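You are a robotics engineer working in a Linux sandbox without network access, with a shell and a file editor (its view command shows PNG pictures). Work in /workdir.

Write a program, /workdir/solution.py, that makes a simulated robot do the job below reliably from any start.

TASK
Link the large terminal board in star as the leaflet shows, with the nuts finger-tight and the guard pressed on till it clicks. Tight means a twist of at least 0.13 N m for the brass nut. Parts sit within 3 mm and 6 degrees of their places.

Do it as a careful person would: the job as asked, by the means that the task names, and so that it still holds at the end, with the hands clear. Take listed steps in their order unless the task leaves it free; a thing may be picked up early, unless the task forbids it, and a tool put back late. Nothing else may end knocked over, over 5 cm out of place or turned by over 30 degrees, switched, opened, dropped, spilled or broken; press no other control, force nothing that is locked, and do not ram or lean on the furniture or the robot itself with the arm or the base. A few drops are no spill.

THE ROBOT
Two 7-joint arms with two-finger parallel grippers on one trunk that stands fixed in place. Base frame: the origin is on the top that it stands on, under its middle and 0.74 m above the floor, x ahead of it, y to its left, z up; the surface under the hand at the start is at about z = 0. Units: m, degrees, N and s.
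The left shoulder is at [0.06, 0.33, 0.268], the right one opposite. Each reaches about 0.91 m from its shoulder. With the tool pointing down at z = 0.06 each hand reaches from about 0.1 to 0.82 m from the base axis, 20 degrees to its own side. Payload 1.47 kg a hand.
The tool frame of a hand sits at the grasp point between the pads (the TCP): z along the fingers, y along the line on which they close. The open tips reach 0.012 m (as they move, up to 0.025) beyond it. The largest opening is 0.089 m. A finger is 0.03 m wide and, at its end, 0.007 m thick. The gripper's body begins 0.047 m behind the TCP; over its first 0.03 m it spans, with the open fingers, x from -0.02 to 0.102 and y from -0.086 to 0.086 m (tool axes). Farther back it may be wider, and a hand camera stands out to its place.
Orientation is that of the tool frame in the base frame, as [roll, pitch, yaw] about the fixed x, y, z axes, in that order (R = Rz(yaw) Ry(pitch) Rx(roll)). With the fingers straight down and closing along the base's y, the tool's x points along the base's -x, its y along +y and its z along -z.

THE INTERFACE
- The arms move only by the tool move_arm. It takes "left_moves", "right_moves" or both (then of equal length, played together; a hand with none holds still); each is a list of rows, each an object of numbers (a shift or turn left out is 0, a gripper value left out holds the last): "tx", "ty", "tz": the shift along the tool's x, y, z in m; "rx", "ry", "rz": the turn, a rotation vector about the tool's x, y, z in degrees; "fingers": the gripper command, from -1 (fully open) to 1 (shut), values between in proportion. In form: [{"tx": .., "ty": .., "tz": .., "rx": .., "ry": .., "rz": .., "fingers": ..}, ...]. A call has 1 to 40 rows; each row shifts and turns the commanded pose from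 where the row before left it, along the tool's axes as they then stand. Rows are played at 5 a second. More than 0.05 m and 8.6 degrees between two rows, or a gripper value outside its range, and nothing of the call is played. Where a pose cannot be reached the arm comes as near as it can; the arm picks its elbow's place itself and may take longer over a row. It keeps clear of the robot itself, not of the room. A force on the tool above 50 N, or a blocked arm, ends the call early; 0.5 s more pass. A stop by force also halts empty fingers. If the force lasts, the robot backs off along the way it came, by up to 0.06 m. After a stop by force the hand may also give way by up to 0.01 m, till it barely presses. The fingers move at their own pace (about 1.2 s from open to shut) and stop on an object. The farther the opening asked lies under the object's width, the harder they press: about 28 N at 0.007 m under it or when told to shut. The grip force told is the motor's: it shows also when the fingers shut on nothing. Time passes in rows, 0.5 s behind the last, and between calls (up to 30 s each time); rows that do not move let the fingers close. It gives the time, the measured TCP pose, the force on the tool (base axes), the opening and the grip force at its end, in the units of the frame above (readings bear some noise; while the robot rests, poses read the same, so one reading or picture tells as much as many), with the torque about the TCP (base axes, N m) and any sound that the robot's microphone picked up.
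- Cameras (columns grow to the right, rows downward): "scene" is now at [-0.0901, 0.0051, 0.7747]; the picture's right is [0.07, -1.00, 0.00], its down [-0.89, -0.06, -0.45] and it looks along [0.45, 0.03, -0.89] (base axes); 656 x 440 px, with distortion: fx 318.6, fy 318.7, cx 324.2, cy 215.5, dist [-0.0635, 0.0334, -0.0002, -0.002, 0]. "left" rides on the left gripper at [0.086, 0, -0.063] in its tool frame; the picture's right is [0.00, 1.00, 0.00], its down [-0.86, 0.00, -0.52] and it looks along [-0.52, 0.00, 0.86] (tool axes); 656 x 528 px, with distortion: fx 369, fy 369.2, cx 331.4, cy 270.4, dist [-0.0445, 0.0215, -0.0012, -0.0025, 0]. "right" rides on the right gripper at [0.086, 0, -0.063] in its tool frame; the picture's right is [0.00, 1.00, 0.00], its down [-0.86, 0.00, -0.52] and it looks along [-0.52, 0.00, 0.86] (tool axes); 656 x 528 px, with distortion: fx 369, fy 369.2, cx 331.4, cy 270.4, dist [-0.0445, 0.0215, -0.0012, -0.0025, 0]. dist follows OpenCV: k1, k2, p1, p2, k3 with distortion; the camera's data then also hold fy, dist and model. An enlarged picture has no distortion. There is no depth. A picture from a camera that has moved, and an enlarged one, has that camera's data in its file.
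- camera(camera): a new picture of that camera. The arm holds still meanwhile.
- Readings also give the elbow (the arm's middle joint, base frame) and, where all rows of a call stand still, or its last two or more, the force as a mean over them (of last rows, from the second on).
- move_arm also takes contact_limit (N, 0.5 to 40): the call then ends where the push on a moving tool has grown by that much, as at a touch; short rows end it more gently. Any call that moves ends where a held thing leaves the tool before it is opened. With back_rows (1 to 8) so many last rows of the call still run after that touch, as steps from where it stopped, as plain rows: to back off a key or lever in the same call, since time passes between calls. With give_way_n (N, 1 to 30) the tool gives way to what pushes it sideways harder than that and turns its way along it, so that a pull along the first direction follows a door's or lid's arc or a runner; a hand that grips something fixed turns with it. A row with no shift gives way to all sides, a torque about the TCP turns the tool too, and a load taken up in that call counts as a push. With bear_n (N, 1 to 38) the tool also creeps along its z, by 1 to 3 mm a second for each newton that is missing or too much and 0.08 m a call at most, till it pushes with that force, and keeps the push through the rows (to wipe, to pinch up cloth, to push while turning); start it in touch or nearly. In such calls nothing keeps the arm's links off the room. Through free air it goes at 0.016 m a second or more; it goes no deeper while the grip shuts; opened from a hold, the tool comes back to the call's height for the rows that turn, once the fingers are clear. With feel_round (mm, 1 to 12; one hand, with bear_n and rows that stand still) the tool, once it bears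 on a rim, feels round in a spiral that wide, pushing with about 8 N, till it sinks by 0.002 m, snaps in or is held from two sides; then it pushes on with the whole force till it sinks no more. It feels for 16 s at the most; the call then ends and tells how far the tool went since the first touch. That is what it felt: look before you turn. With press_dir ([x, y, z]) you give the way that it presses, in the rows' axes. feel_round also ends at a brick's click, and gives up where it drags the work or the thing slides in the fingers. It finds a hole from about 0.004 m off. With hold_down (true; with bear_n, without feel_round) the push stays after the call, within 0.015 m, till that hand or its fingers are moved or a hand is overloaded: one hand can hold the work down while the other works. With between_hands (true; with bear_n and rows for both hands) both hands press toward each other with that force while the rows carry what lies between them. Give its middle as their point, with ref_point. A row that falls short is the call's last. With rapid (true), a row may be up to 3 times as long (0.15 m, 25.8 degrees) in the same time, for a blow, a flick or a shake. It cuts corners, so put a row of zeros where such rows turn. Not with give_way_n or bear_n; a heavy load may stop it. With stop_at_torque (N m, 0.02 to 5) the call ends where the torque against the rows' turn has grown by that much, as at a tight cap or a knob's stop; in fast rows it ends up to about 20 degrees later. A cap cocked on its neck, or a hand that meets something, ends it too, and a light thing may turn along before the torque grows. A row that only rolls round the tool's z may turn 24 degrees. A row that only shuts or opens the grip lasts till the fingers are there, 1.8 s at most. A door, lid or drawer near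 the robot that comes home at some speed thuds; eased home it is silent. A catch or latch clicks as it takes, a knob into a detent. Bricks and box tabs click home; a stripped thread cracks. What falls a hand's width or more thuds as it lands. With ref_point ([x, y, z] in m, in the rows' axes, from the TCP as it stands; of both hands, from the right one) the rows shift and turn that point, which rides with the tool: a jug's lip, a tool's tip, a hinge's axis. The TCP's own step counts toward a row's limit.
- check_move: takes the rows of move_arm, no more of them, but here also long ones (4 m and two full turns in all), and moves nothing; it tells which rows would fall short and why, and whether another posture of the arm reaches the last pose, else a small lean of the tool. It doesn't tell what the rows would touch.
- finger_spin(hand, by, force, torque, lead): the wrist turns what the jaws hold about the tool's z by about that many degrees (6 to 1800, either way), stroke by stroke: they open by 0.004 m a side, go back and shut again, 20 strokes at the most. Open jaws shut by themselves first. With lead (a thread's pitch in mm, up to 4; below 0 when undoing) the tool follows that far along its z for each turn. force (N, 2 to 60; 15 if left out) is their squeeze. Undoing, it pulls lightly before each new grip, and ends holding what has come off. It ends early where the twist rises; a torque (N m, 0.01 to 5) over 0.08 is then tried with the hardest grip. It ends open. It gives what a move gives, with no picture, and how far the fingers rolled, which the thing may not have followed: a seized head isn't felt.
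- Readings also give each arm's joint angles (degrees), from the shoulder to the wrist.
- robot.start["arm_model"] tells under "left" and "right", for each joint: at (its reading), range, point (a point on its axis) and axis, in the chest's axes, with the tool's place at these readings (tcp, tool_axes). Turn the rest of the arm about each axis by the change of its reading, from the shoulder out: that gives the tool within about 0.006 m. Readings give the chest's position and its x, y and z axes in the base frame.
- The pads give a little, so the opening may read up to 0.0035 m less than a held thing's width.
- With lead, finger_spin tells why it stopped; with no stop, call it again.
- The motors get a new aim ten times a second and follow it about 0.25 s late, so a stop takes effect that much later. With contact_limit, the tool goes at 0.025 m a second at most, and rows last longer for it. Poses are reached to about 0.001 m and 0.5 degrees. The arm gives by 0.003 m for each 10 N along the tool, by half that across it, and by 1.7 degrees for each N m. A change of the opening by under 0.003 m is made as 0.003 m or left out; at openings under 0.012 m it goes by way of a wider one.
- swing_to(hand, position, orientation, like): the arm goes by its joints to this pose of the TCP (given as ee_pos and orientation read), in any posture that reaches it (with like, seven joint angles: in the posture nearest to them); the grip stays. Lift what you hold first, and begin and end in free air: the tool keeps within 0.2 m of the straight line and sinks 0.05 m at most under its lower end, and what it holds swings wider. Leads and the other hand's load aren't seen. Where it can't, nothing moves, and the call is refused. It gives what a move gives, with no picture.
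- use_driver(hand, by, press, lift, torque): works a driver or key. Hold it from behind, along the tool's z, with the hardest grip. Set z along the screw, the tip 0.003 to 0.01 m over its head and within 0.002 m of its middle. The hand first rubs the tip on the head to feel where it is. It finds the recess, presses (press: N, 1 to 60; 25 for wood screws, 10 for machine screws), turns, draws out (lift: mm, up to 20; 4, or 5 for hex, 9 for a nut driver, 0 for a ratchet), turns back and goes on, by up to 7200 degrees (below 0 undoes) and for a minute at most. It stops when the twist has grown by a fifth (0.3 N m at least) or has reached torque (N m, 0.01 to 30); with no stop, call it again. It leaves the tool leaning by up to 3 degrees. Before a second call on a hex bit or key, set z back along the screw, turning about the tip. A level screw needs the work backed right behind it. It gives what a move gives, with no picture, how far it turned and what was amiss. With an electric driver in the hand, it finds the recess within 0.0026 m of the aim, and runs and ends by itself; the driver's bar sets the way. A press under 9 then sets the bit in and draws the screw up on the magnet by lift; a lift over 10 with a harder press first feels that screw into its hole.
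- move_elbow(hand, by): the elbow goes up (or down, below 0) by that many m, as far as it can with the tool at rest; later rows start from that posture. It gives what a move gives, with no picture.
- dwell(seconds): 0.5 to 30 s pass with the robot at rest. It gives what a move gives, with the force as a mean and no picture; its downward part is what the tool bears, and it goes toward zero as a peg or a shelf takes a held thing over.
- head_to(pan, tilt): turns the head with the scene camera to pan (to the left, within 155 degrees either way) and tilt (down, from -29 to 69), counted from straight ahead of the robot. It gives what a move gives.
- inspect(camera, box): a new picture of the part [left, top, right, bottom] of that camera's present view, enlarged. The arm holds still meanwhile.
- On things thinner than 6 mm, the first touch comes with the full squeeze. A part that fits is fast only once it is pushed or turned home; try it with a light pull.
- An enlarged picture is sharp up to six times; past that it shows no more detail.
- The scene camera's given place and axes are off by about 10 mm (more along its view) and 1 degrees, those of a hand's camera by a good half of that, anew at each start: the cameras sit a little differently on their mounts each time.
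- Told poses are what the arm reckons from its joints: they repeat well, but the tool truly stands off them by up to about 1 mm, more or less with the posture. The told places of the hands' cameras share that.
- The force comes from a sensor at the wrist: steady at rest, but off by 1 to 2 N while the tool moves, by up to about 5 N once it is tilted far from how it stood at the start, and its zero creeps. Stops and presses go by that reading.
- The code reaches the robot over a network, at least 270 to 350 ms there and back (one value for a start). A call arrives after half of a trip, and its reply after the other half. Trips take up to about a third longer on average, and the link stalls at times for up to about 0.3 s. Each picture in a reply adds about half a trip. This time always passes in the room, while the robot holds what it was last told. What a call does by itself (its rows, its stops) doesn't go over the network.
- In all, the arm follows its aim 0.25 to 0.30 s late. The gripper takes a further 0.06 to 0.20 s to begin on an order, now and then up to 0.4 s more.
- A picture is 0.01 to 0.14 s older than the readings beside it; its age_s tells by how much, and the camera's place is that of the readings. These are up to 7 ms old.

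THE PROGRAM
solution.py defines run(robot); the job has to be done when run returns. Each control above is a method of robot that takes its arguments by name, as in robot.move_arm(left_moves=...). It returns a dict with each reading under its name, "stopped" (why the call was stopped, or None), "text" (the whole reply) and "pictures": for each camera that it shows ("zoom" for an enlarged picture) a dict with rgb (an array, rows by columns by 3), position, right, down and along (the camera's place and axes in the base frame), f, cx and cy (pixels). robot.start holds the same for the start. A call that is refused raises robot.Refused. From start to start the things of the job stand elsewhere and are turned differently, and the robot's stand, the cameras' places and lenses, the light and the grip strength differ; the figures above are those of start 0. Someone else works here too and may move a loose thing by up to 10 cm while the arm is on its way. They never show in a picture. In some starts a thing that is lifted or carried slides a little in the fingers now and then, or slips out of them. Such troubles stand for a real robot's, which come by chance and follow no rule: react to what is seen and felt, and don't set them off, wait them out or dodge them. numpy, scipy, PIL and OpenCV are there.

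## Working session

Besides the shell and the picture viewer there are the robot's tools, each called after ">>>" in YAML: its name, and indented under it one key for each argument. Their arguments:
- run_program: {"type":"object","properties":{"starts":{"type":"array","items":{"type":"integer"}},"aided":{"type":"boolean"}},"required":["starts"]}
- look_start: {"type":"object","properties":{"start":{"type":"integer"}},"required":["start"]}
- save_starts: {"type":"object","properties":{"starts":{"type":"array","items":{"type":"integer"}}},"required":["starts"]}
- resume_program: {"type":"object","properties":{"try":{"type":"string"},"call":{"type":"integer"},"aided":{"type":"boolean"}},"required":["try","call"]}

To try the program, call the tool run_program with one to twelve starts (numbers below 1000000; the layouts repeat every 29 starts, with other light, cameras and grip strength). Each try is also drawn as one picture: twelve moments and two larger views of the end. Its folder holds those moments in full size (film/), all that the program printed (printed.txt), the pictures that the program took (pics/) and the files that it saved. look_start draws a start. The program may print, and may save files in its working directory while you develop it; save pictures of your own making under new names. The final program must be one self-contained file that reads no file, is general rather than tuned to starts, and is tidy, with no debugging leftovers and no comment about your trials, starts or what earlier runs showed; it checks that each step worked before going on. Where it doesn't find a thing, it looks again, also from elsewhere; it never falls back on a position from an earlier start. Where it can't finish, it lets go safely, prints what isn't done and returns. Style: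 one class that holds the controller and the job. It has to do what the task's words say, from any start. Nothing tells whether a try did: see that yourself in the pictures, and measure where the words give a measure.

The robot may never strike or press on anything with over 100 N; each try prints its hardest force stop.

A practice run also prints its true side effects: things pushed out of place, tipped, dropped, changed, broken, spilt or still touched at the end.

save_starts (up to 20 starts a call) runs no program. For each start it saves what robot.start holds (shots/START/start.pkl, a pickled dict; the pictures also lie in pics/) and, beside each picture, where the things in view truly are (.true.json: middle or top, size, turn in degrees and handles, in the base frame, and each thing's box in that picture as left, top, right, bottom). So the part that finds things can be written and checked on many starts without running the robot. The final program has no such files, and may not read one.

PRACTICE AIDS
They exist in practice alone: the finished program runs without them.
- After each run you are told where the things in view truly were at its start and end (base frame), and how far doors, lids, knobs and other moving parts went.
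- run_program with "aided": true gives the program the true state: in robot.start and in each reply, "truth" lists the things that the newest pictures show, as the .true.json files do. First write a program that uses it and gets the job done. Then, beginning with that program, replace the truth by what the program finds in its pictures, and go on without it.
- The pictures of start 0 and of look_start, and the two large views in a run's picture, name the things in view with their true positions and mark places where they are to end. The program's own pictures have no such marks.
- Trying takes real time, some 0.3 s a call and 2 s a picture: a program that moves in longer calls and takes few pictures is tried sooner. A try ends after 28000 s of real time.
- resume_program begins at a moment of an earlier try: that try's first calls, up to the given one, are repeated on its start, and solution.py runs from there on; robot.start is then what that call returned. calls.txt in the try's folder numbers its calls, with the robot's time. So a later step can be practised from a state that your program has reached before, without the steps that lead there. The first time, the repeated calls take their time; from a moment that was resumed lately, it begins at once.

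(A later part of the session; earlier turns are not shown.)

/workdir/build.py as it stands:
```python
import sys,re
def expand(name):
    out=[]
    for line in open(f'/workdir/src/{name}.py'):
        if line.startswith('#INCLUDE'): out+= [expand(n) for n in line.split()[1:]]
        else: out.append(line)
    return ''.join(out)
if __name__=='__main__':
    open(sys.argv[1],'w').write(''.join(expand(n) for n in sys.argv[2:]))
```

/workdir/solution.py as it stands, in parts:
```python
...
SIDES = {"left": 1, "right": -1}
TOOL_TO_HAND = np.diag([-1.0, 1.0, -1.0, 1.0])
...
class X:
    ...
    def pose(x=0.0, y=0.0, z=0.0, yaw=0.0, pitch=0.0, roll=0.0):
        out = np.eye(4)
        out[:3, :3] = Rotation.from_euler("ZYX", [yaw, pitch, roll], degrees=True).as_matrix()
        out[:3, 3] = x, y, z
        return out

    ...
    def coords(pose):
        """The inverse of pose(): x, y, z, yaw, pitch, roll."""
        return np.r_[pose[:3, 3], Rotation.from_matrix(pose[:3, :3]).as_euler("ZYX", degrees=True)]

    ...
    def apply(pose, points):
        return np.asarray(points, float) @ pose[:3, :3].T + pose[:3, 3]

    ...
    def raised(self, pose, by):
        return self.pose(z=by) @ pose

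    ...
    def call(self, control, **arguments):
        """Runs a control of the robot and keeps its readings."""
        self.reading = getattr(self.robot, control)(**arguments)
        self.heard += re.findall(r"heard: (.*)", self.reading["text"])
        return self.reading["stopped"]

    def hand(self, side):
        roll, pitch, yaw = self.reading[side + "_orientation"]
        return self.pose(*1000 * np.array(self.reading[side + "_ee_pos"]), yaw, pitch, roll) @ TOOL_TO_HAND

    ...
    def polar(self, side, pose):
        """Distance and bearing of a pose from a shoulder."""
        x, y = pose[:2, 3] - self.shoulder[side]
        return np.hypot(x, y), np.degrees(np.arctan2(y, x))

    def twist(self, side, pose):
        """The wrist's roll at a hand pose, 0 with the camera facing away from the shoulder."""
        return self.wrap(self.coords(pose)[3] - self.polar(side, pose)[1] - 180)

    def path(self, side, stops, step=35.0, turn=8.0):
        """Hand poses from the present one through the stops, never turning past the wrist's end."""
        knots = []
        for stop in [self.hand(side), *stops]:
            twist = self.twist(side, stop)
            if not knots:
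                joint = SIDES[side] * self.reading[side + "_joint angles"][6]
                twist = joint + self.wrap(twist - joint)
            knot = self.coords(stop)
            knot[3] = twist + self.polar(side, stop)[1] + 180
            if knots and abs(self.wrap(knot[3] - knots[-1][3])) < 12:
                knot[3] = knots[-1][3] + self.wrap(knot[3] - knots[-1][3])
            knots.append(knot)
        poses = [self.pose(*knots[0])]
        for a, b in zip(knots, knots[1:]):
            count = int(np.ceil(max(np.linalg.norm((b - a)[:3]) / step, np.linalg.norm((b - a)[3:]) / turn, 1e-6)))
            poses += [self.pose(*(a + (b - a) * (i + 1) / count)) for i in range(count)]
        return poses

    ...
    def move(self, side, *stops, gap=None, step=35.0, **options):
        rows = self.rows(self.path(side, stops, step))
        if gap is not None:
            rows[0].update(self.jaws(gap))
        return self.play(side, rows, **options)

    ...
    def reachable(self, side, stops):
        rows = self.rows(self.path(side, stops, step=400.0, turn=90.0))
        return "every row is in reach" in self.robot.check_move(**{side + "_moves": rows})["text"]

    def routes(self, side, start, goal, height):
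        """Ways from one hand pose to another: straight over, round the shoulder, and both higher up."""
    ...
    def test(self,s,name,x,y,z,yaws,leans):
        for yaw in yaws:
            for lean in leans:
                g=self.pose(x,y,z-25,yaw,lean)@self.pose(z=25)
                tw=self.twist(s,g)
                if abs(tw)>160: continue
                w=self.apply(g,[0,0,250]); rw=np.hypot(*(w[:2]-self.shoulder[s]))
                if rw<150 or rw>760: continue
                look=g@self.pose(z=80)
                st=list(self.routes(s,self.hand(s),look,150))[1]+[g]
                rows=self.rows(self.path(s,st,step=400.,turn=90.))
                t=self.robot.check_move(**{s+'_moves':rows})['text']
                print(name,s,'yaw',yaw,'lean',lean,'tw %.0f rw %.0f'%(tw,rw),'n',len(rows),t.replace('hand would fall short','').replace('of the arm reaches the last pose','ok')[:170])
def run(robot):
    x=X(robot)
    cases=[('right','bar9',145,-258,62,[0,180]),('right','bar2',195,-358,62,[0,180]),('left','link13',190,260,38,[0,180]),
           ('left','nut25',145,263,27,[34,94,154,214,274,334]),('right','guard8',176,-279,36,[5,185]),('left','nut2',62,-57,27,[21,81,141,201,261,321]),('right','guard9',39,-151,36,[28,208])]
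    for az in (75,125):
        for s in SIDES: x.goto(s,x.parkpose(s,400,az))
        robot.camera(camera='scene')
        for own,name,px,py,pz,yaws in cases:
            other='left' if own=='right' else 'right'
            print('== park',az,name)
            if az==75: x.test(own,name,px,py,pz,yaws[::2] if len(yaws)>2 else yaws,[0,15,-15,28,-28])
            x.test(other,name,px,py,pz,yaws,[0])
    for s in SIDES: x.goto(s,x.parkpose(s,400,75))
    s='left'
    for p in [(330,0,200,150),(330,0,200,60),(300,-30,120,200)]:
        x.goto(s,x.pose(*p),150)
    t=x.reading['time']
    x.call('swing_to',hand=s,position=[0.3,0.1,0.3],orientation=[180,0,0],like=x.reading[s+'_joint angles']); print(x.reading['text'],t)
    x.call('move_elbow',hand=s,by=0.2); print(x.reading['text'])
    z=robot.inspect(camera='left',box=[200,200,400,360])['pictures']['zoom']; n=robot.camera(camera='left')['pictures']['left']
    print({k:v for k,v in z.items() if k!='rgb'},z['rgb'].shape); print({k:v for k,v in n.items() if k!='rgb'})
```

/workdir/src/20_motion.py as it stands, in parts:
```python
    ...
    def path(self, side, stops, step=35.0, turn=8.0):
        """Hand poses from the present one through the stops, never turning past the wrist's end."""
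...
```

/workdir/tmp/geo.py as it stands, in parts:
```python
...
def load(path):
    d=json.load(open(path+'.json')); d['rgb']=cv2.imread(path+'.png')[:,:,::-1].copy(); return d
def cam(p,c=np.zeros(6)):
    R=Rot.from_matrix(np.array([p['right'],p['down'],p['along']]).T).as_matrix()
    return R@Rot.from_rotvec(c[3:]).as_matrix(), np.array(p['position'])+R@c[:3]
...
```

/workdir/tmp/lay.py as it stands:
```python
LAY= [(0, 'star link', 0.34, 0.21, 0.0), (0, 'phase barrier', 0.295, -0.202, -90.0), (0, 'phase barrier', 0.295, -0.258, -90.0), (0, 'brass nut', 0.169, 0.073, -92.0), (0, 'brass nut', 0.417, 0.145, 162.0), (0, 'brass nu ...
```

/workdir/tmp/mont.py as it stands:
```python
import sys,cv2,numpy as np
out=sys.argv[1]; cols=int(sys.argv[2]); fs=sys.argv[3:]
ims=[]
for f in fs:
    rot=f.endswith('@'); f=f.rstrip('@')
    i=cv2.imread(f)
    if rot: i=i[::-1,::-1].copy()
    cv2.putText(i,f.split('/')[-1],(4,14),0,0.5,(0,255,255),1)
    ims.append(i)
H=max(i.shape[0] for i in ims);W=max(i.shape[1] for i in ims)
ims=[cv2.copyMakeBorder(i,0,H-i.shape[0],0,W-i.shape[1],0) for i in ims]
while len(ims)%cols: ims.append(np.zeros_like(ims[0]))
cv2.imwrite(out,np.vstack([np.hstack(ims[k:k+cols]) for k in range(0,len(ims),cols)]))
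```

```bash
cd /workdir; grep -v "^left_\|^right_\|^chest\|^head" runs/010_start9/printed.txt | cut -c1-230 | head -120; python3 tmp/mont.py tmp/a.png 2 $(ls runs/010_start9/pics/*scene.png | tail -2)
```

```text
goto left [ 162.  716.  320. -105.   -0.    0.] None [-19.8, -23.8, -45.6, 117.3, -16.8, 80.4, 15.3] 7.5
goto right [ 163. -716.  320.  105.   -0.    0.] None [-10.7, -27.9, -51.3, 116.8, -21.8, 82.2, 19.8] 15.2
== park 75 bar9
bar9 right yaw 0 lean 15 tw 142 rw 172 n 7 right : row 7 (row 7: the arm would meet the robot's body; short by 0.06 m and 0.0 degrees; no clear posture reaches the last pose from here; it does with the tool turned
bar9 right yaw 0 lean 28 tw 143 rw 226 n 7 right : row 7 (row 7: the arm would meet the robot's body; short by 0.008 m and 0.0 degrees; no clear posture reaches the last pose from here; it does with the tool turne
bar9 right yaw 180 lean -15 tw -38 rw 172 n 7 right : row 7 (row 7: the arm would meet the robot's body; short by 0.029 m and 0.0 degrees; no clear posture reaches the last pose from here; it does with the tool turne
bar9 right yaw 180 lean -28 tw -37 rw 226 n 7 right : row 7 (row 7: the arm would meet the robot's body; short by 0.008 m and 0.0 degrees; no clear posture reaches the last pose from here; it does with the tool turne
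bar9 left yaw 0 lean 0 tw -98 rw 594 n 7 left : row 5, 6, 7 (row 5: the arm would meet the other arm; short by 0.101 m and 17.0 degrees; no clear posture reaches the last pose from here)
bar9 left yaw 180 lean 0 tw 82 rw 594 n 7 left : row 5, 6, 7 (row 5: the arm would meet the other arm; short by 0.047 m and 2.0 degrees; no clear posture reaches the last pose from here)
== park 75 bar2
bar2 right yaw 180 lean -15 tw 11 rw 208 n 7 every row is in reach
bar2 right yaw 180 lean -28 tw 11 rw 266 n 7 every row is in reach
bar2 left yaw 0 lean 0 tw -101 rw 701 n 8 left : row 6, 7, 8 (row 6: the arm would meet the other arm; short by 0.042 m and 6.0 degrees; no clear posture reaches the last pose from here)
bar2 left yaw 180 lean 0 tw 79 rw 701 n 8 every row is in reach
== park 75 link13
link13 left yaw 0 lean 15 tw -153 rw 213 n 7 every row is in reach
link13 left yaw 0 lean 28 tw -154 rw 268 n 7 every row is in reach
link13 left yaw 180 lean -15 tw 27 rw 213 n 7 every row is in reach
link13 left yaw 180 lean -28 tw 26 rw 268 n 7 every row is in reach
link13 right yaw 0 lean 0 tw 102 rw 604 n 7 right : row 5, 6, 7 (row 5: the arm would meet the other arm; short by 0.069 m and 11.0 degrees; another posture ok)
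link13 right yaw 180 lean 0 tw -78 rw 604 n 7 right : row 5, 6, 7 (row 5: the arm would meet the other arm; short by 0.01 m and 1.0 degrees; another posture ok)
== park 75 nut25
nut25 left yaw 34 lean 28 tw -113 rw 192 n 7 left : row 7 (row 7: the arm would meet the robot's body; short by 0.082 m and 0.0 degrees; no clear posture reaches the last pose from here)
nut25 left yaw 154 lean -15 tw 12 rw 178 n 7 every row is in reach
nut25 left yaw 154 lean -28 tw 11 rw 236 n 7 every row is in reach
nut25 left yaw 274 lean 15 tw 135 rw 165 n 7 left : row 6, 7 (row 6: the arm would meet the robot's body; short by 0.032 m and 0.0 degrees; no clear posture reaches the last pose from here)
nut25 left yaw 274 lean 28 tw 137 rw 217 n 7 every row is in reach
nut25 right yaw 34 lean 0 tw 132 rw 599 n 7 right : row 5, 6, 7 (row 5: the arm would meet the other arm; short by 0.069 m and 13.0 degrees; no clear posture reaches the last pose from here)
nut25 right yaw 154 lean 0 tw -108 rw 599 n 7 right : row 5, 6, 7 (row 5: the arm would meet the other arm; short by 0.066 m and 3.0 degrees; no clear posture reaches the last pose from here; it does with the tool tu
nut25 right yaw 214 lean 0 tw -48 rw 599 n 7 right : row 5, 6, 7 (row 5: the arm would meet the other arm; short by 0.055 m and 3.0 degrees; no clear posture reaches the last pose from here)
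nut25 right yaw 274 lean 0 tw 12 rw 599 n 7 right : row 5, 6, 7 (row 5: the arm would meet the other arm; short by 0.078 m and 8.0 degrees; no clear posture reaches the last pose from here)
nut25 right yaw 334 lean 0 tw 72 rw 599 n 7 right : row 5, 6, 7 (row 5: the arm would meet the other arm; short by 0.098 m and 14.0 degrees; no clear posture reaches the last pose from here)
== park 75 guard8
guard8 right yaw 185 lean -15 tw -18 rw 195 n 7 every row is in reach
guard8 right yaw 185 lean -28 tw -17 rw 252 n 7 every row is in reach
guard8 left yaw 5 lean 0 tw -96 rw 620 n 7 left : row 5, 6, 7 (row 5: the arm would meet the other arm; short by 0.07 m and 11.0 degrees; no clear posture reaches the last pose from here; it does with the tool tur
guard8 left yaw 185 lean 0 tw 84 rw 620 n 7 left : row 5, 6, 7 (row 5: the arm would meet the other arm; short by 0.016 m and 1.0 degrees; no clear posture reaches the last pose from here; it does with the tool tur
== park 75 nut2
nut2 left yaw 21 lean 0 tw -69 rw 387 n 7 left : row 7 (row 7: the arm would meet the robot's body; short by 0.08 m and 0.0 degrees; no clear posture reaches the last pose from here)
nut2 left yaw 21 lean 15 tw -70 rw 368 n 7 left : row 7 (row 7: the arm would meet the robot's body; short by 0.037 m and 0.0 degrees; no clear posture reaches the last pose from here)
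nut2 left yaw 21 lean -15 tw -68 rw 418 n 7 left : row 5, 6, 7 (row 5: the arm would meet the robot's body; short by 0.008 m and 2.0 degrees; no clear posture reaches the last pose from here)
nut2 left yaw 21 lean 28 tw -71 rw 362 n 7 left : row 7 (row 7: the arm would meet the robot's body; short by 0.035 m and 0.0 degrees; no clear posture reaches the last pose from here)
nut2 left yaw 21 lean -28 tw -68 rw 449 n 7 left : row 5, 6, 7 (row 5: the arm would meet the robot's body; short by 0.052 m and 10.0 degrees; no clear posture reaches the last pose from here)
nut2 left yaw 141 lean 0 tw 51 rw 387 n 7 every row is in reach
nut2 left yaw 141 lean 15 tw 51 rw 346 n 7 left : row 5, 6, 7 (row 5: the arm would meet the robot's body; short by 0.018 m and 2.0 degrees; no clear posture reaches the last pose from here; it does with the tool 
nut2 left yaw 141 lean -15 tw 50 rw 436 n 7 every row is in reach
nut2 left yaw 141 lean 28 tw 52 rw 321 n 7 left : row 5, 6, 7 (row 5: the arm would meet the robot's body; short by 0.042 m and 5.0 degrees; no clear posture reaches the last pose from here; it does with the tool 
nut2 left yaw 141 lean -28 tw 49 rw 479 n 7 every row is in reach
nut2 right yaw 21 lean 0 tw 111 rw 273 n 7 right : row 7 (row 7: the arm would meet the robot's body; short by 0.079 m and 0.0 degrees; no clear posture reaches the last pose from here)
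nut2 right yaw 141 lean 0 tw -129 rw 273 n 7 every row is in reach
nut2 right yaw 201 lean 0 tw -69 rw 273 n 7 right : row 7 (row 7: the arm would meet the robot's body; short by 0.08 m and 0.0 degrees; no clear posture reaches the last pose from here)
nut2 right yaw 261 lean 0 tw -9 rw 273 n 7 right : row 7 (row 7: the arm would meet the robot's body; short by 0.039 m and 0.0 degrees; no clear posture reaches the last pose from here)
nut2 right yaw 321 lean 0 tw 51 rw 273 n 7 right : row 5, 6, 7 (row 5: the arm would meet the robot's body; short by 0.012 m and 3.0 degrees; no clear posture reaches the last pose from here; it does with the tool
== park 75 guard9
guard9 right yaw 28 lean 0 tw 111 rw 180 n 7 every row is in reach
guard9 right yaw 28 lean 15 tw 113 rw 216 n 7 every row is in reach
guard9 right yaw 28 lean -15 tw 109 rw 168 n 7 right : row 7 (row 7: joint 4 at its end (1 is at the shoulder); short by 0.021 m and 0.0 degrees; another posture ok)
guard9 right yaw 28 lean 28 tw 115 rw 257 n 7 every row is in reach
guard9 right yaw 28 lean -28 tw 108 rw 180 n 7 right : row 7 (row 7: the arm would meet the robot's body; short by 0.02 m and 0.0 degrees; another posture ok)
guard9 right yaw 208 lean 0 tw -69 rw 180 n 7 right : row 7 (row 7: the arm would meet the robot's body; short by 0.016 m and 0.0 degrees; no clear posture reaches the last pose from here; it does with the tool turne
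guard9 right yaw 208 lean 15 tw -71 rw 168 n 7 right : row 7 (row 7: joint 4 at its end (1 is at the shoulder); short by 0.021 m and 0.0 degrees; another posture ok)
guard9 right yaw 208 lean -15 tw -67 rw 216 n 7 every row is in reach
guard9 right yaw 208 lean 28 tw -72 rw 180 n 7 right : row 7 (row 7: the arm would meet the robot's body; short by 0.02 m and 0.0 degrees; another posture ok)
guard9 right yaw 208 lean -28 tw -65 rw 257 n 7 every row is in reach
guard9 left yaw 28 lean 0 tw -60 rw 481 n 7 left : row 5, 6, 7 (row 5: the arm would meet the other arm; short by 0.12 m and 20.0 degrees; another posture ok)
guard9 left yaw 208 lean 0 tw 120 rw 481 n 7 left : row 5, 6, 7 (row 5: the arm would meet the other arm; short by 0.026 m and 1.0 degrees; another posture ok)
goto left [-169.  657.  322.  -55.    0.   -0.] None [-49.3, -36.4, -56.6, 115.8, -29.8, 86.7, 26.9] 40.3
goto right [-170. -657.  318.   55.   -0.   -0.] None [-43.6, -41.5, -58.9, 115.4, -34.1, 89.4, 30.7] 44.0
== park 125 bar9
bar9 left yaw 0 lean 0 tw -98 rw 594 n 10 left : row 8, 9, 10 (row 8: the arm would meet the other arm; short by 0.125 m and 19.0 degrees; no clear posture reaches the last pose from here)
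bar9 left yaw 180 lean 0 tw 82 rw 594 n 10 left : row 8, 9, 10 (row 8: the arm would meet the other arm; short by 0.081 m and 5.0 degrees; no clear posture reaches the last pose from here)
== park 125 bar2
bar2 left yaw 0 lean 0 tw -101 rw 701 n 10 left : row 8, 9, 10 (row 8: the arm would meet the other arm; short by 0.081 m and 10.0 degrees; no clear posture reaches the last pose from here)
bar2 left yaw 180 lean 0 tw 79 rw 701 n 10 left : row 10 (row 10: the arm would meet the other arm; short by 0.03 m and 0.0 degrees; no clear posture reaches the last pose from here; it does with the tool turned b
== park 125 link13
link13 right yaw 0 lean 0 tw 102 rw 604 n 10 right : row 8, 9, 10 (row 8: the arm would meet the other arm; short by 0.089 m and 14.0 degrees; no clear posture reaches the last pose from here; it does with the tool 
link13 right yaw 180 lean 0 tw -78 rw 604 n 10 right : row 8, 9, 10 (row 8: the arm would meet the other arm; short by 0.047 m and 3.0 degrees; no clear posture reaches the last pose from here; it does with the tool t
== park 125 nut25
nut25 right yaw 34 lean 0 tw 132 rw 599 n 10 right : row 8, 9, 10 (row 8: the arm would meet the other arm; short by 0.079 m and 13.0 degrees; no clear posture reaches the last pose from here)
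nut25 right yaw 154 lean 0 tw -108 rw 599 n 10 right : row 8, 9, 10 (row 8: the arm would meet the other arm; short by 0.085 m and 4.0 degrees; no clear posture reaches the last pose from here; it does with the tool t
nut25 right yaw 214 lean 0 tw -48 rw 599 n 10 right : row 8, 9, 10 (row 8: the arm would meet the other arm; short by 0.078 m and 6.0 degrees; no clear posture reaches the last pose from here)
nut25 right yaw 274 lean 0 tw 12 rw 599 n 10 right : row 8, 9, 10 (row 8: the arm would meet the other arm; short by 0.08 m and 9.0 degrees; no clear posture reaches the last pose from here)
nut25 right yaw 334 lean 0 tw 72 rw 599 n 10 right : row 8, 9, 10 (row 8: the arm would meet the other arm; short by 0.134 m and 18.0 degrees; no clear posture reaches the last pose from here)
== park 125 guard8
guard8 left yaw 5 lean 0 tw -96 rw 620 n 10 left : row 8, 9, 10 (row 8: the arm would meet the other arm; short by 0.117 m and 16.0 degrees; no clear posture reaches the last pose from here; it does with the tool t
guard8 left yaw 185 lean 0 tw 84 rw 620 n 10 left : row 8, 9, 10 (row 8: the arm would meet the other arm; short by 0.064 m and 3.0 degrees; no clear posture reaches the last pose from here; it does with the tool tu
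== park 125 nut2
nut2 right yaw 21 lean 0 tw 111 rw 273 n 7 right : row 7 (row 7: the arm would meet the robot's body; short by 0.043 m and 0.0 degrees; no clear posture reaches the last pose from here)
nut2 right yaw 141 lean 0 tw -129 rw 273 n 7 every row is in reach
nut2 right yaw 201 lean 0 tw -69 rw 273 n 7 right : row 7 (row 7: the arm would meet the robot's body; short by 0.043 m and 0.0 degrees; no clear posture reaches the last pose from here)
nut2 right yaw 261 lean 0 tw -9 rw 273 n 7 right : row 7 (row 7: the arm would meet the robot's body; short by 0.039 m and 0.0 degrees; no clear posture reaches the last pose from here)
nut2 right yaw 321 lean 0 tw 51 rw 273 n 7 right : row 5, 6, 7 (row 5: the arm would meet the robot's body; short by 0.011 m and 3.0 degrees; no clear posture reaches the last pose from here; it does with the tool
== park 125 guard9
guard9 left yaw 28 lean 0 tw -60 rw 481 n 9 left : row 7, 8, 9 (row 7: the arm would meet the other arm; short by 0.039 m and 6.0 degrees; no clear posture reaches the last pose from here; it does with the tool tur
guard9 left yaw 208 lean 0 tw 120 rw 481 n 9 left : row 7, 8, 9 (row 7: the arm would meet the other arm; short by 0.039 m and 2.0 degrees; no clear posture reaches the last pose from here; it does with the tool tur
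goto left [ 164.  717.  318. -105.   -0.    0.] None [-18.5, -24.0, -46.4, 117.3, -17.5, 80.3, 15.9] 55.6
goto right [ 163. -716.  320.  105.    0.    0.] None [-11.1, -28.1, -51.0, 117.1, -21.9, 81.8, 19.6] 59.3
goto left [327.  -0. 199. 150.  -0.  -0.] None [36.1, -6.5, 14.5, 128.8, 1.9, 57.9, 19.3] 66.2
goto left [330.   0. 200.  60.   0.   0.] None [40.1, -6.6, 10.3, 128.8, 1.6, 57.6, -70.6] 69.9
goto left [ 300.  -31.  121. -160.   -0.   -0.] None [36.5, 2.2, 19.9, 133.7, -0.9, 44.3, 77.1] 75.2
time: 76.9
time: 78.1
left hand out of reach, approached as far as the arm can: row 1
{'position': array([0.3871, 0.1001, 0.3635]), 'right': array([ 6.0e-04, -1.0e+00,  1.6e-03]), 'down': array([-8.548e-01,  3.000e-04,  5.190e-01]), 'along': array([-0.519 , -0.0017, -0.8548]), 'f': 1203.6, 'cx': 430.7, 'cy': 231.6,
{'position': array([0.387 , 0.1001, 0.3635]), 'right': array([ 6.0e-04, -1.0e+00,  1.7e-03]), 'down': array([-8.548e-01,  4.000e-04,  5.190e-01]), 'along': array([-0.519 , -0.0017, -0.8548]), 'f': 369.0, 'cx': 331.4, 'cy': 270.4, 
```

View /workdir/tmp/a.png

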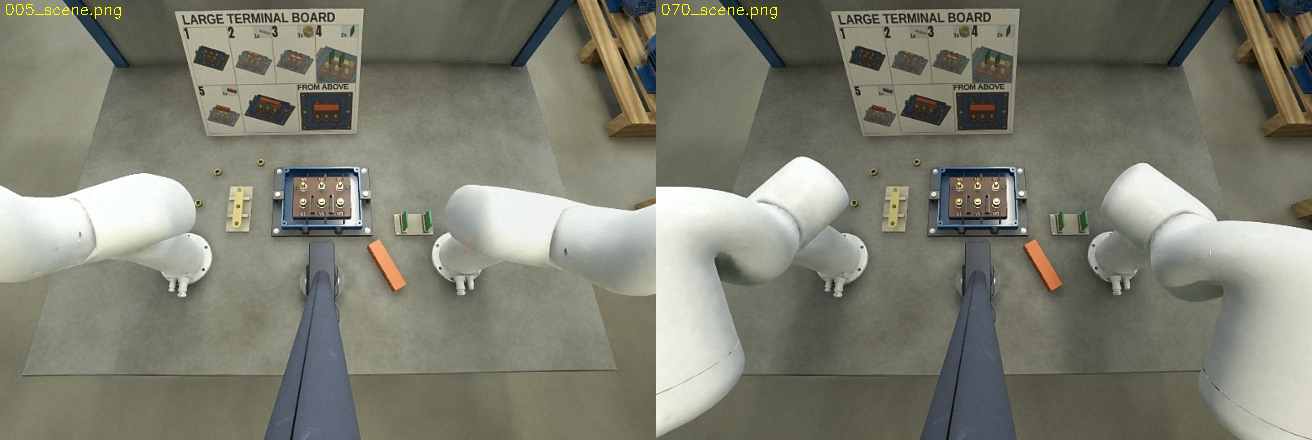

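```bash
cd /workdir; cat > tmp/kin.py <<'E'
import pickle,numpy as np
from scipy.spatial.transform import Rotation as Rot
from scipy.optimize import least_squares
np.set_printoptions(precision=0,suppress=True,linewidth=200)
M=pickle.load(open('/workdir/shots/0/start.pkl','rb'))['arm_model']
def fk(s,q):
    m=M[s];T=np.eye(4);pts=[]
    for a,p,ax,qq in zip(m['at'],m['point'],m['axis'],q):
        ax=np.array(ax)/np.linalg.norm(ax);R=Rot.from_rotvec(ax*np.radians(qq-a)).as_matrix();A=np.eye(4);A[:3,:3]=R;A[:3,3]=p-R@p
        pts.append(T[:3,:3]@p+T[:3,3]+[0,0,.268]);T=T@A
    return T[:3,:3]@m['tcp']+T[:3,3]+[0,0,.268],T[:3,:3]@np.array(m['tool_axes']).T,pts
def ik(s,p,yaw,q1,q0):
    R=Rot.from_euler('z',yaw,degrees=True).as_matrix()@np.diag([-1,1,-1])
    def f(q):
        a,b,_=fk(s,q);return np.r_[(a-p)*1000,Rot.from_matrix(b@R.T).as_rotvec(degrees=True),q[0]-q1]
    r=least_squares(f,q0);return r.x,r.cost,fk(s,r.x)[2][3]*1000
if __name__=='__main__':
    for p,yaw in [((.25,.68,.36),240),((.35,.62,.36),225),((.1,.75,.36),265),((.2,.75,.36),250)]:
        for q1 in (60,90,120):
            print(p,q1,*ik('left',np.array(p),yaw,q1,[q1,-10,-q1-50,110,0,75,0]))
    print(ik('right',np.array((.2,-.75,.36)),-250,90,[90,-10,-140,110,0,75,0]))
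    for s in ('left','right'):
        print(s,ik(s,np.array((.33,.2*(1 if s=='left' else -1),.36)),155*(1 if s=='left' else -1),25,[25,-20,0,110,0,75,0]))
    Z=np.array([[*pickle.load(open(f'/workdir/shots/{i}/start.pkl','rb'))[s+'_ee_pos']] for i in range(40) for s in('left','right')])*1000
    print(Z.min(0),Z.max(0), abs(Z[:,1]).min())
    print(np.array([pickle.load(open(f'/workdir/shots/{i}/start.pkl','rb'))['head pan, tilt'] for i in range(29)]).T)
    print(np.array([pickle.load(open(f'/workdir/shots/{i}/start.pkl','rb'))['arm_model']['left']['point'][0] for i in range(10)]).T*1000)
E
python3 tmp/kin.py
```

```text
(0.25, 0.68, 0.36) 60 [  60.   24. -134.  110.   17.   87.  -18.] 3.2406382312143106e-25 [136. 273. 550.]
(0.25, 0.68, 0.36) 90 [  90.   17. -156.  111.    7.   85.   -8.] 6.390954561316933e-26 [ 81. 291. 562.]
(0.25, 0.68, 0.36) 120 [ 120.   15. -181.  111.   -0.   84.   -1.] 6.747192297916328e-26 [ 46. 308. 564.]
(0.35, 0.62, 0.36) 60 [  60.   30. -123.  108.   25.   90.  -22.] 2.810105098987258e-22 [159. 246. 536.]
(0.35, 0.62, 0.36) 90 [  90.   17. -142.  109.   10.   85.   -9.] 3.083304667182219e-25 [ 92. 283. 560.]
(0.35, 0.62, 0.36) 120 [ 120.   13. -167.  109.    3.   84.   -3.] 1.2373341841090528e-26 [ 61. 309. 565.]
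(0.1, 0.75, 0.36) 60 [  60.   13. -149.  107.    7.   84.   -5.] 5.172693432220475e-26 [ 94. 326. 564.]
(0.1, 0.75, 0.36) 90 [  90.   11. -175.  107.    1.   84.   -0.] 2.029046543716938e-19 [ 64. 327. 566.]
(0.1, 0.75, 0.36) 120 [ 120.   12. -202.  107.   -4.   84.    4.] 1.9745706797346893e-21 [ 38. 330. 565.]
(0.2, 0.75, 0.36) 60 [  60.   10. -136.  103.    7.   84.   -7.] 1.0098448288768603e-26 [ 97. 338. 563.]
(0.2, 0.75, 0.36) 90 [  90.    7. -163.  103.    2.   84.   -3.] 1.1684701204352505e-21 [ 75. 344. 565.]
(0.2, 0.75, 0.36) 120 [ 120.    7. -191.  103.   -1.   84.   -0.] 1.158505825536288e-25 [ 60. 349. 565.]
(array([  90.,    7., -163.,  103.,    2.,   84.,   -3.]), np.float64(4.744672650095372e-21), array([  75., -344.,  565.]))
left (array([ 25., -34.,   0., 126.,   0.,  88.,   0.]), np.float64(4.9574542070007684e-27), array([-50., 381., 540.]))
right (array([ 25., -34.,   0., 126.,   0.,  88.,   0.]), np.float64(1.8102257417982258e-28), array([ -50., -381.,  540.]))
[ 134. -724.  262.] [550. 300. 371.] 5.8
[[  4.   0. -17.  -8.  -4.  -4. -17. -11.   0.  -0.   2.   7.  -7.   8.   3. -13. -17.  -4. -15.  -6.  -3. -14. -26.  -8.   4.  10. -14.  -2.   2.]
 [ 63.  60.  65.  64.  60.  66.  65.  61.  62.  71.  64.  60.  64.  65.  56.  57.  60.  62.  59.  67.  60.  63.  61.  63.  70.  65.  62.  62.  67.]]
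[[ 60.  60.  60.  60.  60.  60.  60.  60.  60.  60.]
 [330. 330. 330. 330. 330. 330. 330. 330. 330. 330.]
 [  0.   0.   0.   0.   0.   0.   0.   0.   0.   0.]]
```

```bash
cd /workdir; python3 - <<'E'
import sys;sys.path.insert(0,'tmp')
from geo import *
def ray(p,u,v):
    K=np.array([[p['f'],0,p['cx']],[0,p.get('fy',p['f']),p['cy']],[0,0,1]])
    x=cv2.undistortPoints(np.array([[[u,v]]],float),K,np.array(p['dist']))[0,0]
    R,o=cam(p);return o,R@np.r_[x,1]
def onz(p,u,v,z):
    o,d=ray(p,u,v);return (o+d*(z-o[2])/d[2])*1000
def onx(p,u,v,x):
    o,d=ray(p,u,v);return (o+d*(x-o[0])/d[0])*1000
p=load('runs/010_start9/pics/005_scene')
print([onz(p,*uv,0) for uv in [(118,66),(524,66),(24,375),(616,371),(207,135),(357,133)]])
p=load('runs/009_start1/pics/008_scene')
print([onz(p,*uv,0) for uv in [(165,105),(480,108),(268,140),(381,153)]])
for x in (.86,.75,.7):print([onx(p,*uv,x) for uv in [(163,33),(203,30),(438,33),(520,30)]])
E
python3 tmp/mont.py tmp/a.png 2 shots/20/pics/000_scene.png shots/13/pics/000_scene.png shots/21/pics/000_scene.png shots/1/pics/000_scene.png
```

```text
[array([656.26, 646.53,   0.  ]), array([ 655.85, -637.49,   -0.  ]), array([-217.88,  669.8 ,    0.  ]), array([-216.16, -661.48,    0.  ]), array([399.42, 331.15,   0.  ]), array([403.52, -94.66,   0.  ])]
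[array([867.14, 689.05,   0.  ]), array([ 851.87, -674.56,   -0.  ]), array([658.15, 218.97,   0.  ]), array([ 592.89, -214.68,    0.  ])]
[array([860.  , 538.4 , 293.96]), array([860.  , 400.84, 302.6 ]), array([ 860.  , -381.93,  295.4 ]), array([ 860.  , -651.98,  306.25])]
[array([750.  , 475.96, 349.86]), array([750.  , 354.36, 357.5 ]), array([ 750.  , -337.63,  351.13]), array([ 750.  , -576.37,  360.73])]
[array([700.  , 447.58, 375.27]), array([700.  , 333.23, 382.46]), array([ 700.  , -317.5 ,  376.47]), array([ 700.  , -542.  ,  385.49])]
```

View /workdir/tmp/a.png

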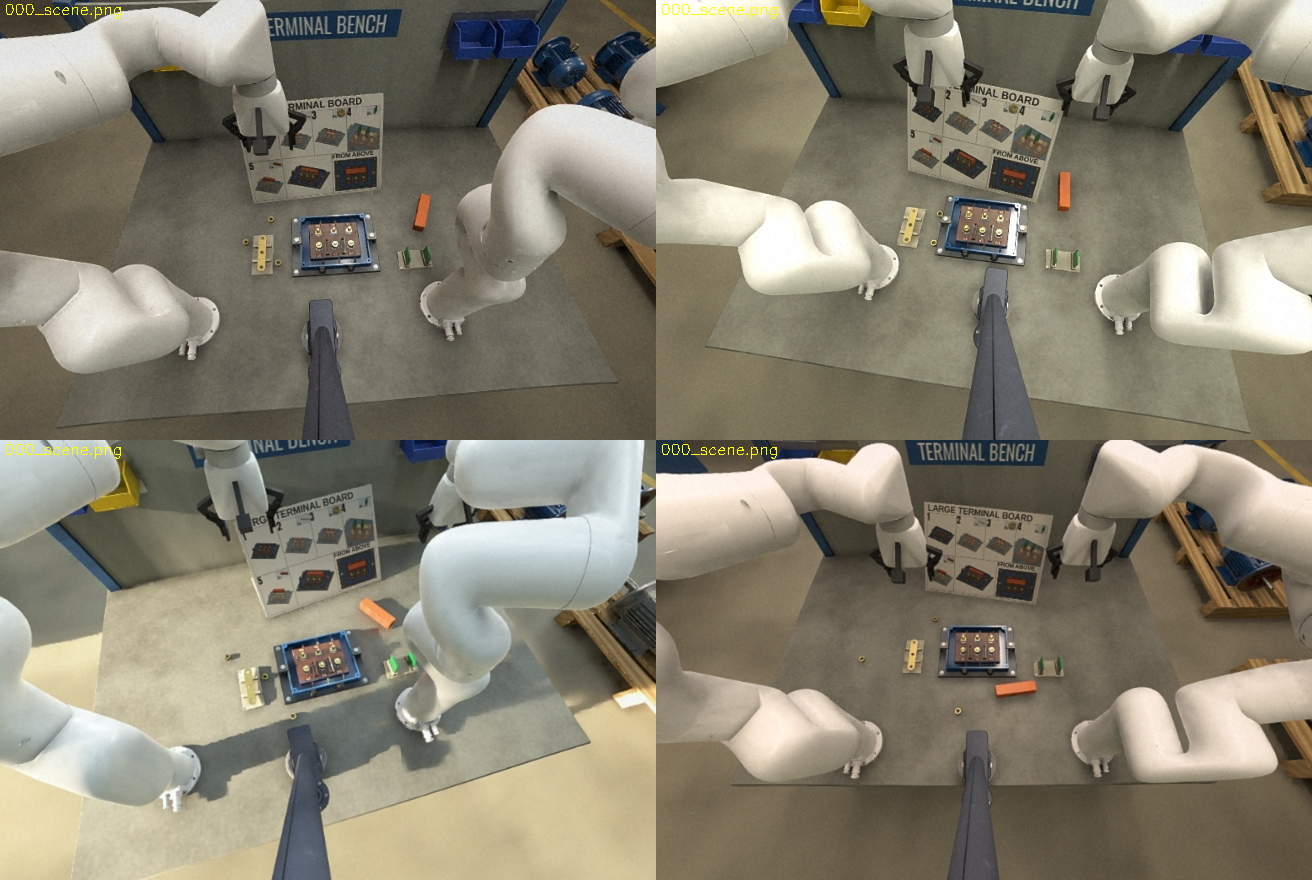

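```bash
cd /workdir && cat > src/exp_collect.py <<'E'
import pickle
class X:
    def __init__(self, robot):
        self.robot=robot; self.reading=robot.start; self.heard=[]; self.log=[]
        self.shoulder={s:1000*np.array(robot.start['arm_model'][s]['point'][0][:2]) for s in SIDES}
#INCLUDE 10_geom 20_motion
    def at(self,s,r,az,z=360,tw=0):
        return self.pose(*(self.shoulder[s]+r*np.array([np.cos(np.radians(az)),np.sin(np.radians(az))])),z,az+180+tw)
    def swing(self,s,g,like):
        yaw,pitch,roll=self.coords(g@TOOL_TO_HAND)[3:]
        self.call('swing_to',hand=s,position=list(g[:3,3]/1000),orientation=[roll,pitch,yaw],like=like)
        print('swing',s,self.coords(self.hand(s)).round(),self.reading['stopped'],self.reading[s+'_joint angles'],self.reading['time'])
    def park(self,s):
        h=self.hand(s); r,az=self.polar(s,h)
        self.move(s,self.raised(h,360-h[2,3]),self.at(s,min(max(r,260),320),az,tw=np.clip(self.twist(s,h),-150,150)),gap=88.8)
        self.swing(s,self.at(s,410,76*SIDES[s]),[80,10,-155,110,3,85,-5])
    def ready(self,s):
        self.swing(s,self.at(s,310,-25*SIDES[s]),[25,-34,0,126,0,88,0])
    def goto(self,s,g,h=150):
        st=list(self.routes(s,self.hand(s),g,h))[0]
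        r=self.move(s,*st); print('goto',s,self.coords(self.hand(s)).round(),r,self.reading[s+'_joint angles'],self.reading['time'])
    def shot(self,tag,cam,box=None):
        r=self.robot.camera(camera=cam) if box is None else self.robot.inspect(camera=cam,box=[int(b) for b in box])
        p=r['pictures'][cam if box is None else 'zoom']
        self.log.append(dict(tag=tag,cam=cam,pic=p,truth=r.get('truth'),reading={k:v for k,v in self.reading.items() if k not in('pictures','truth')}))
        return r
    def test(self,s,name,x,y,z,yaws,leans):
        for yaw in yaws:
            for lean in leans:
                g=self.pose(x,y,z-25,yaw,lean)@self.pose(z=25)
                tw=self.twist(s,g)
                if abs(tw)>160: continue
                w=self.apply(g,[0,0,250]); rw=np.hypot(*(w[:2]-self.shoulder[s]))
                if rw<150 or rw>760: continue
                look=g@self.pose(z=80)
                st=list(self.routes(s,self.hand(s),look,150))[0]+[g]
                rows=self.rows(self.path(s,st,step=400.,turn=90.))
                t=self.robot.check_move(**{s+'_moves':rows})['text']
                print(name,s,'yaw',yaw,'lean',lean,'tw %.0f rw %.0f'%(tw,rw),'n',len(rows),t.replace('hand would fall short','').replace('of the arm reaches the last pose','ok').replace('no clear posture reaches the last pose from here','no')[:220])
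def run(robot):
    x=X(robot)
    for s in SIDES: x.park(s)
    T=x.shot('scene','scene')['truth']
    for box in ([140,90,340,240],[320,90,520,240],[140,220,340,370],[320,220,520,370]): x.shot('tile','scene',box)
    link=[t for t in T if t['name']=='star link'][0]
    B=np.array(link['centre'][:2])*1000+[20,-210]
    for s in SIDES:
        x.ready(s)
        if abs(B[0]-210)<5 and abs(B[1])<5:
            if s=='left':
                x.test(s,'bar9',145,-258,62,[0,180],[0,15,-15]); x.test(s,'guard8',176,-279,36,[5,185],[0])
            else:
                x.test(s,'nut25',145,263,27,[34,154,214,274],[0]); x.test(s,'link13',190,260,38,[0,180],[0])
                x.test(s,'bar9',145,-258,62,[0,180],[35,-35,42,-42]); x.test(s,'bar9+',153,-258,66,[0,180],[28,-28]); x.test(s,'bar9n',145,-202,62,[0,180],[0,15,-15])
        az=x.polar(s,x.pose(*B))[1]
        for tw in (-100,0,100):
            x.goto(s,x.pose(*B,165,az+180+tw*SIDES[s])); x.shot('cal',s)
        x.goto(s,x.pose(B[0]-25,B[1]+40*SIDES[s],125,az+180+40*SIDES[s])); x.shot('cal',s)
        for t in T:
            if t['name']=='leaflet': continue
            c=np.array(t['centre'])*1000
            if ('left' if c[1]>B[1]-30 else 'right')!=s: continue
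            yaw=t['yaw']+(90 if 'barrier' in t['name'] else 0)
            opts=[x.pose(c[0]+3,c[1]-2,c[2]+(110 if 'barrier' in t['name'] else 100),yaw+k+(17 if 'nut' in t['name'] else 3)) for k in (range(0,360,60) if 'nut' in t['name'] else (0,180))]
            opts=[o for o in opts if x.apply(o,[-110,0,0])[0]<max(B[0]+150,o[0,3])] or opts
            g=min(opts,key=lambda o:abs(x.twist(s,o)))
            if x.polar(s,g)[0]<170 or not x.reachable(s,list(x.routes(s,x.hand(s),g,150))[0]): continue
            x.goto(s,g); p=x.shot(t['name'],s)['pictures'][s]
            if 'nut' in t['name']:
                q=np.array([p['right'],p['down'],p['along']])@(c/1000-p['position']); u,v=q[:2]/q[2]*p['f']+[p['cx'],p['cy']]
                x.shot('nutzoom',s,[u-75,v-60,u+75,v+60])
        if s=='left': x.park(s)
    pickle.dump(dict(start={k:v for k,v in robot.start.items()},log=x.log,B=B,T=T),open('log.pkl','wb'))
E
python3 build.py solution.py 00_head exp_collect && python3 -c "import solution"
```

```text
(no output)
```

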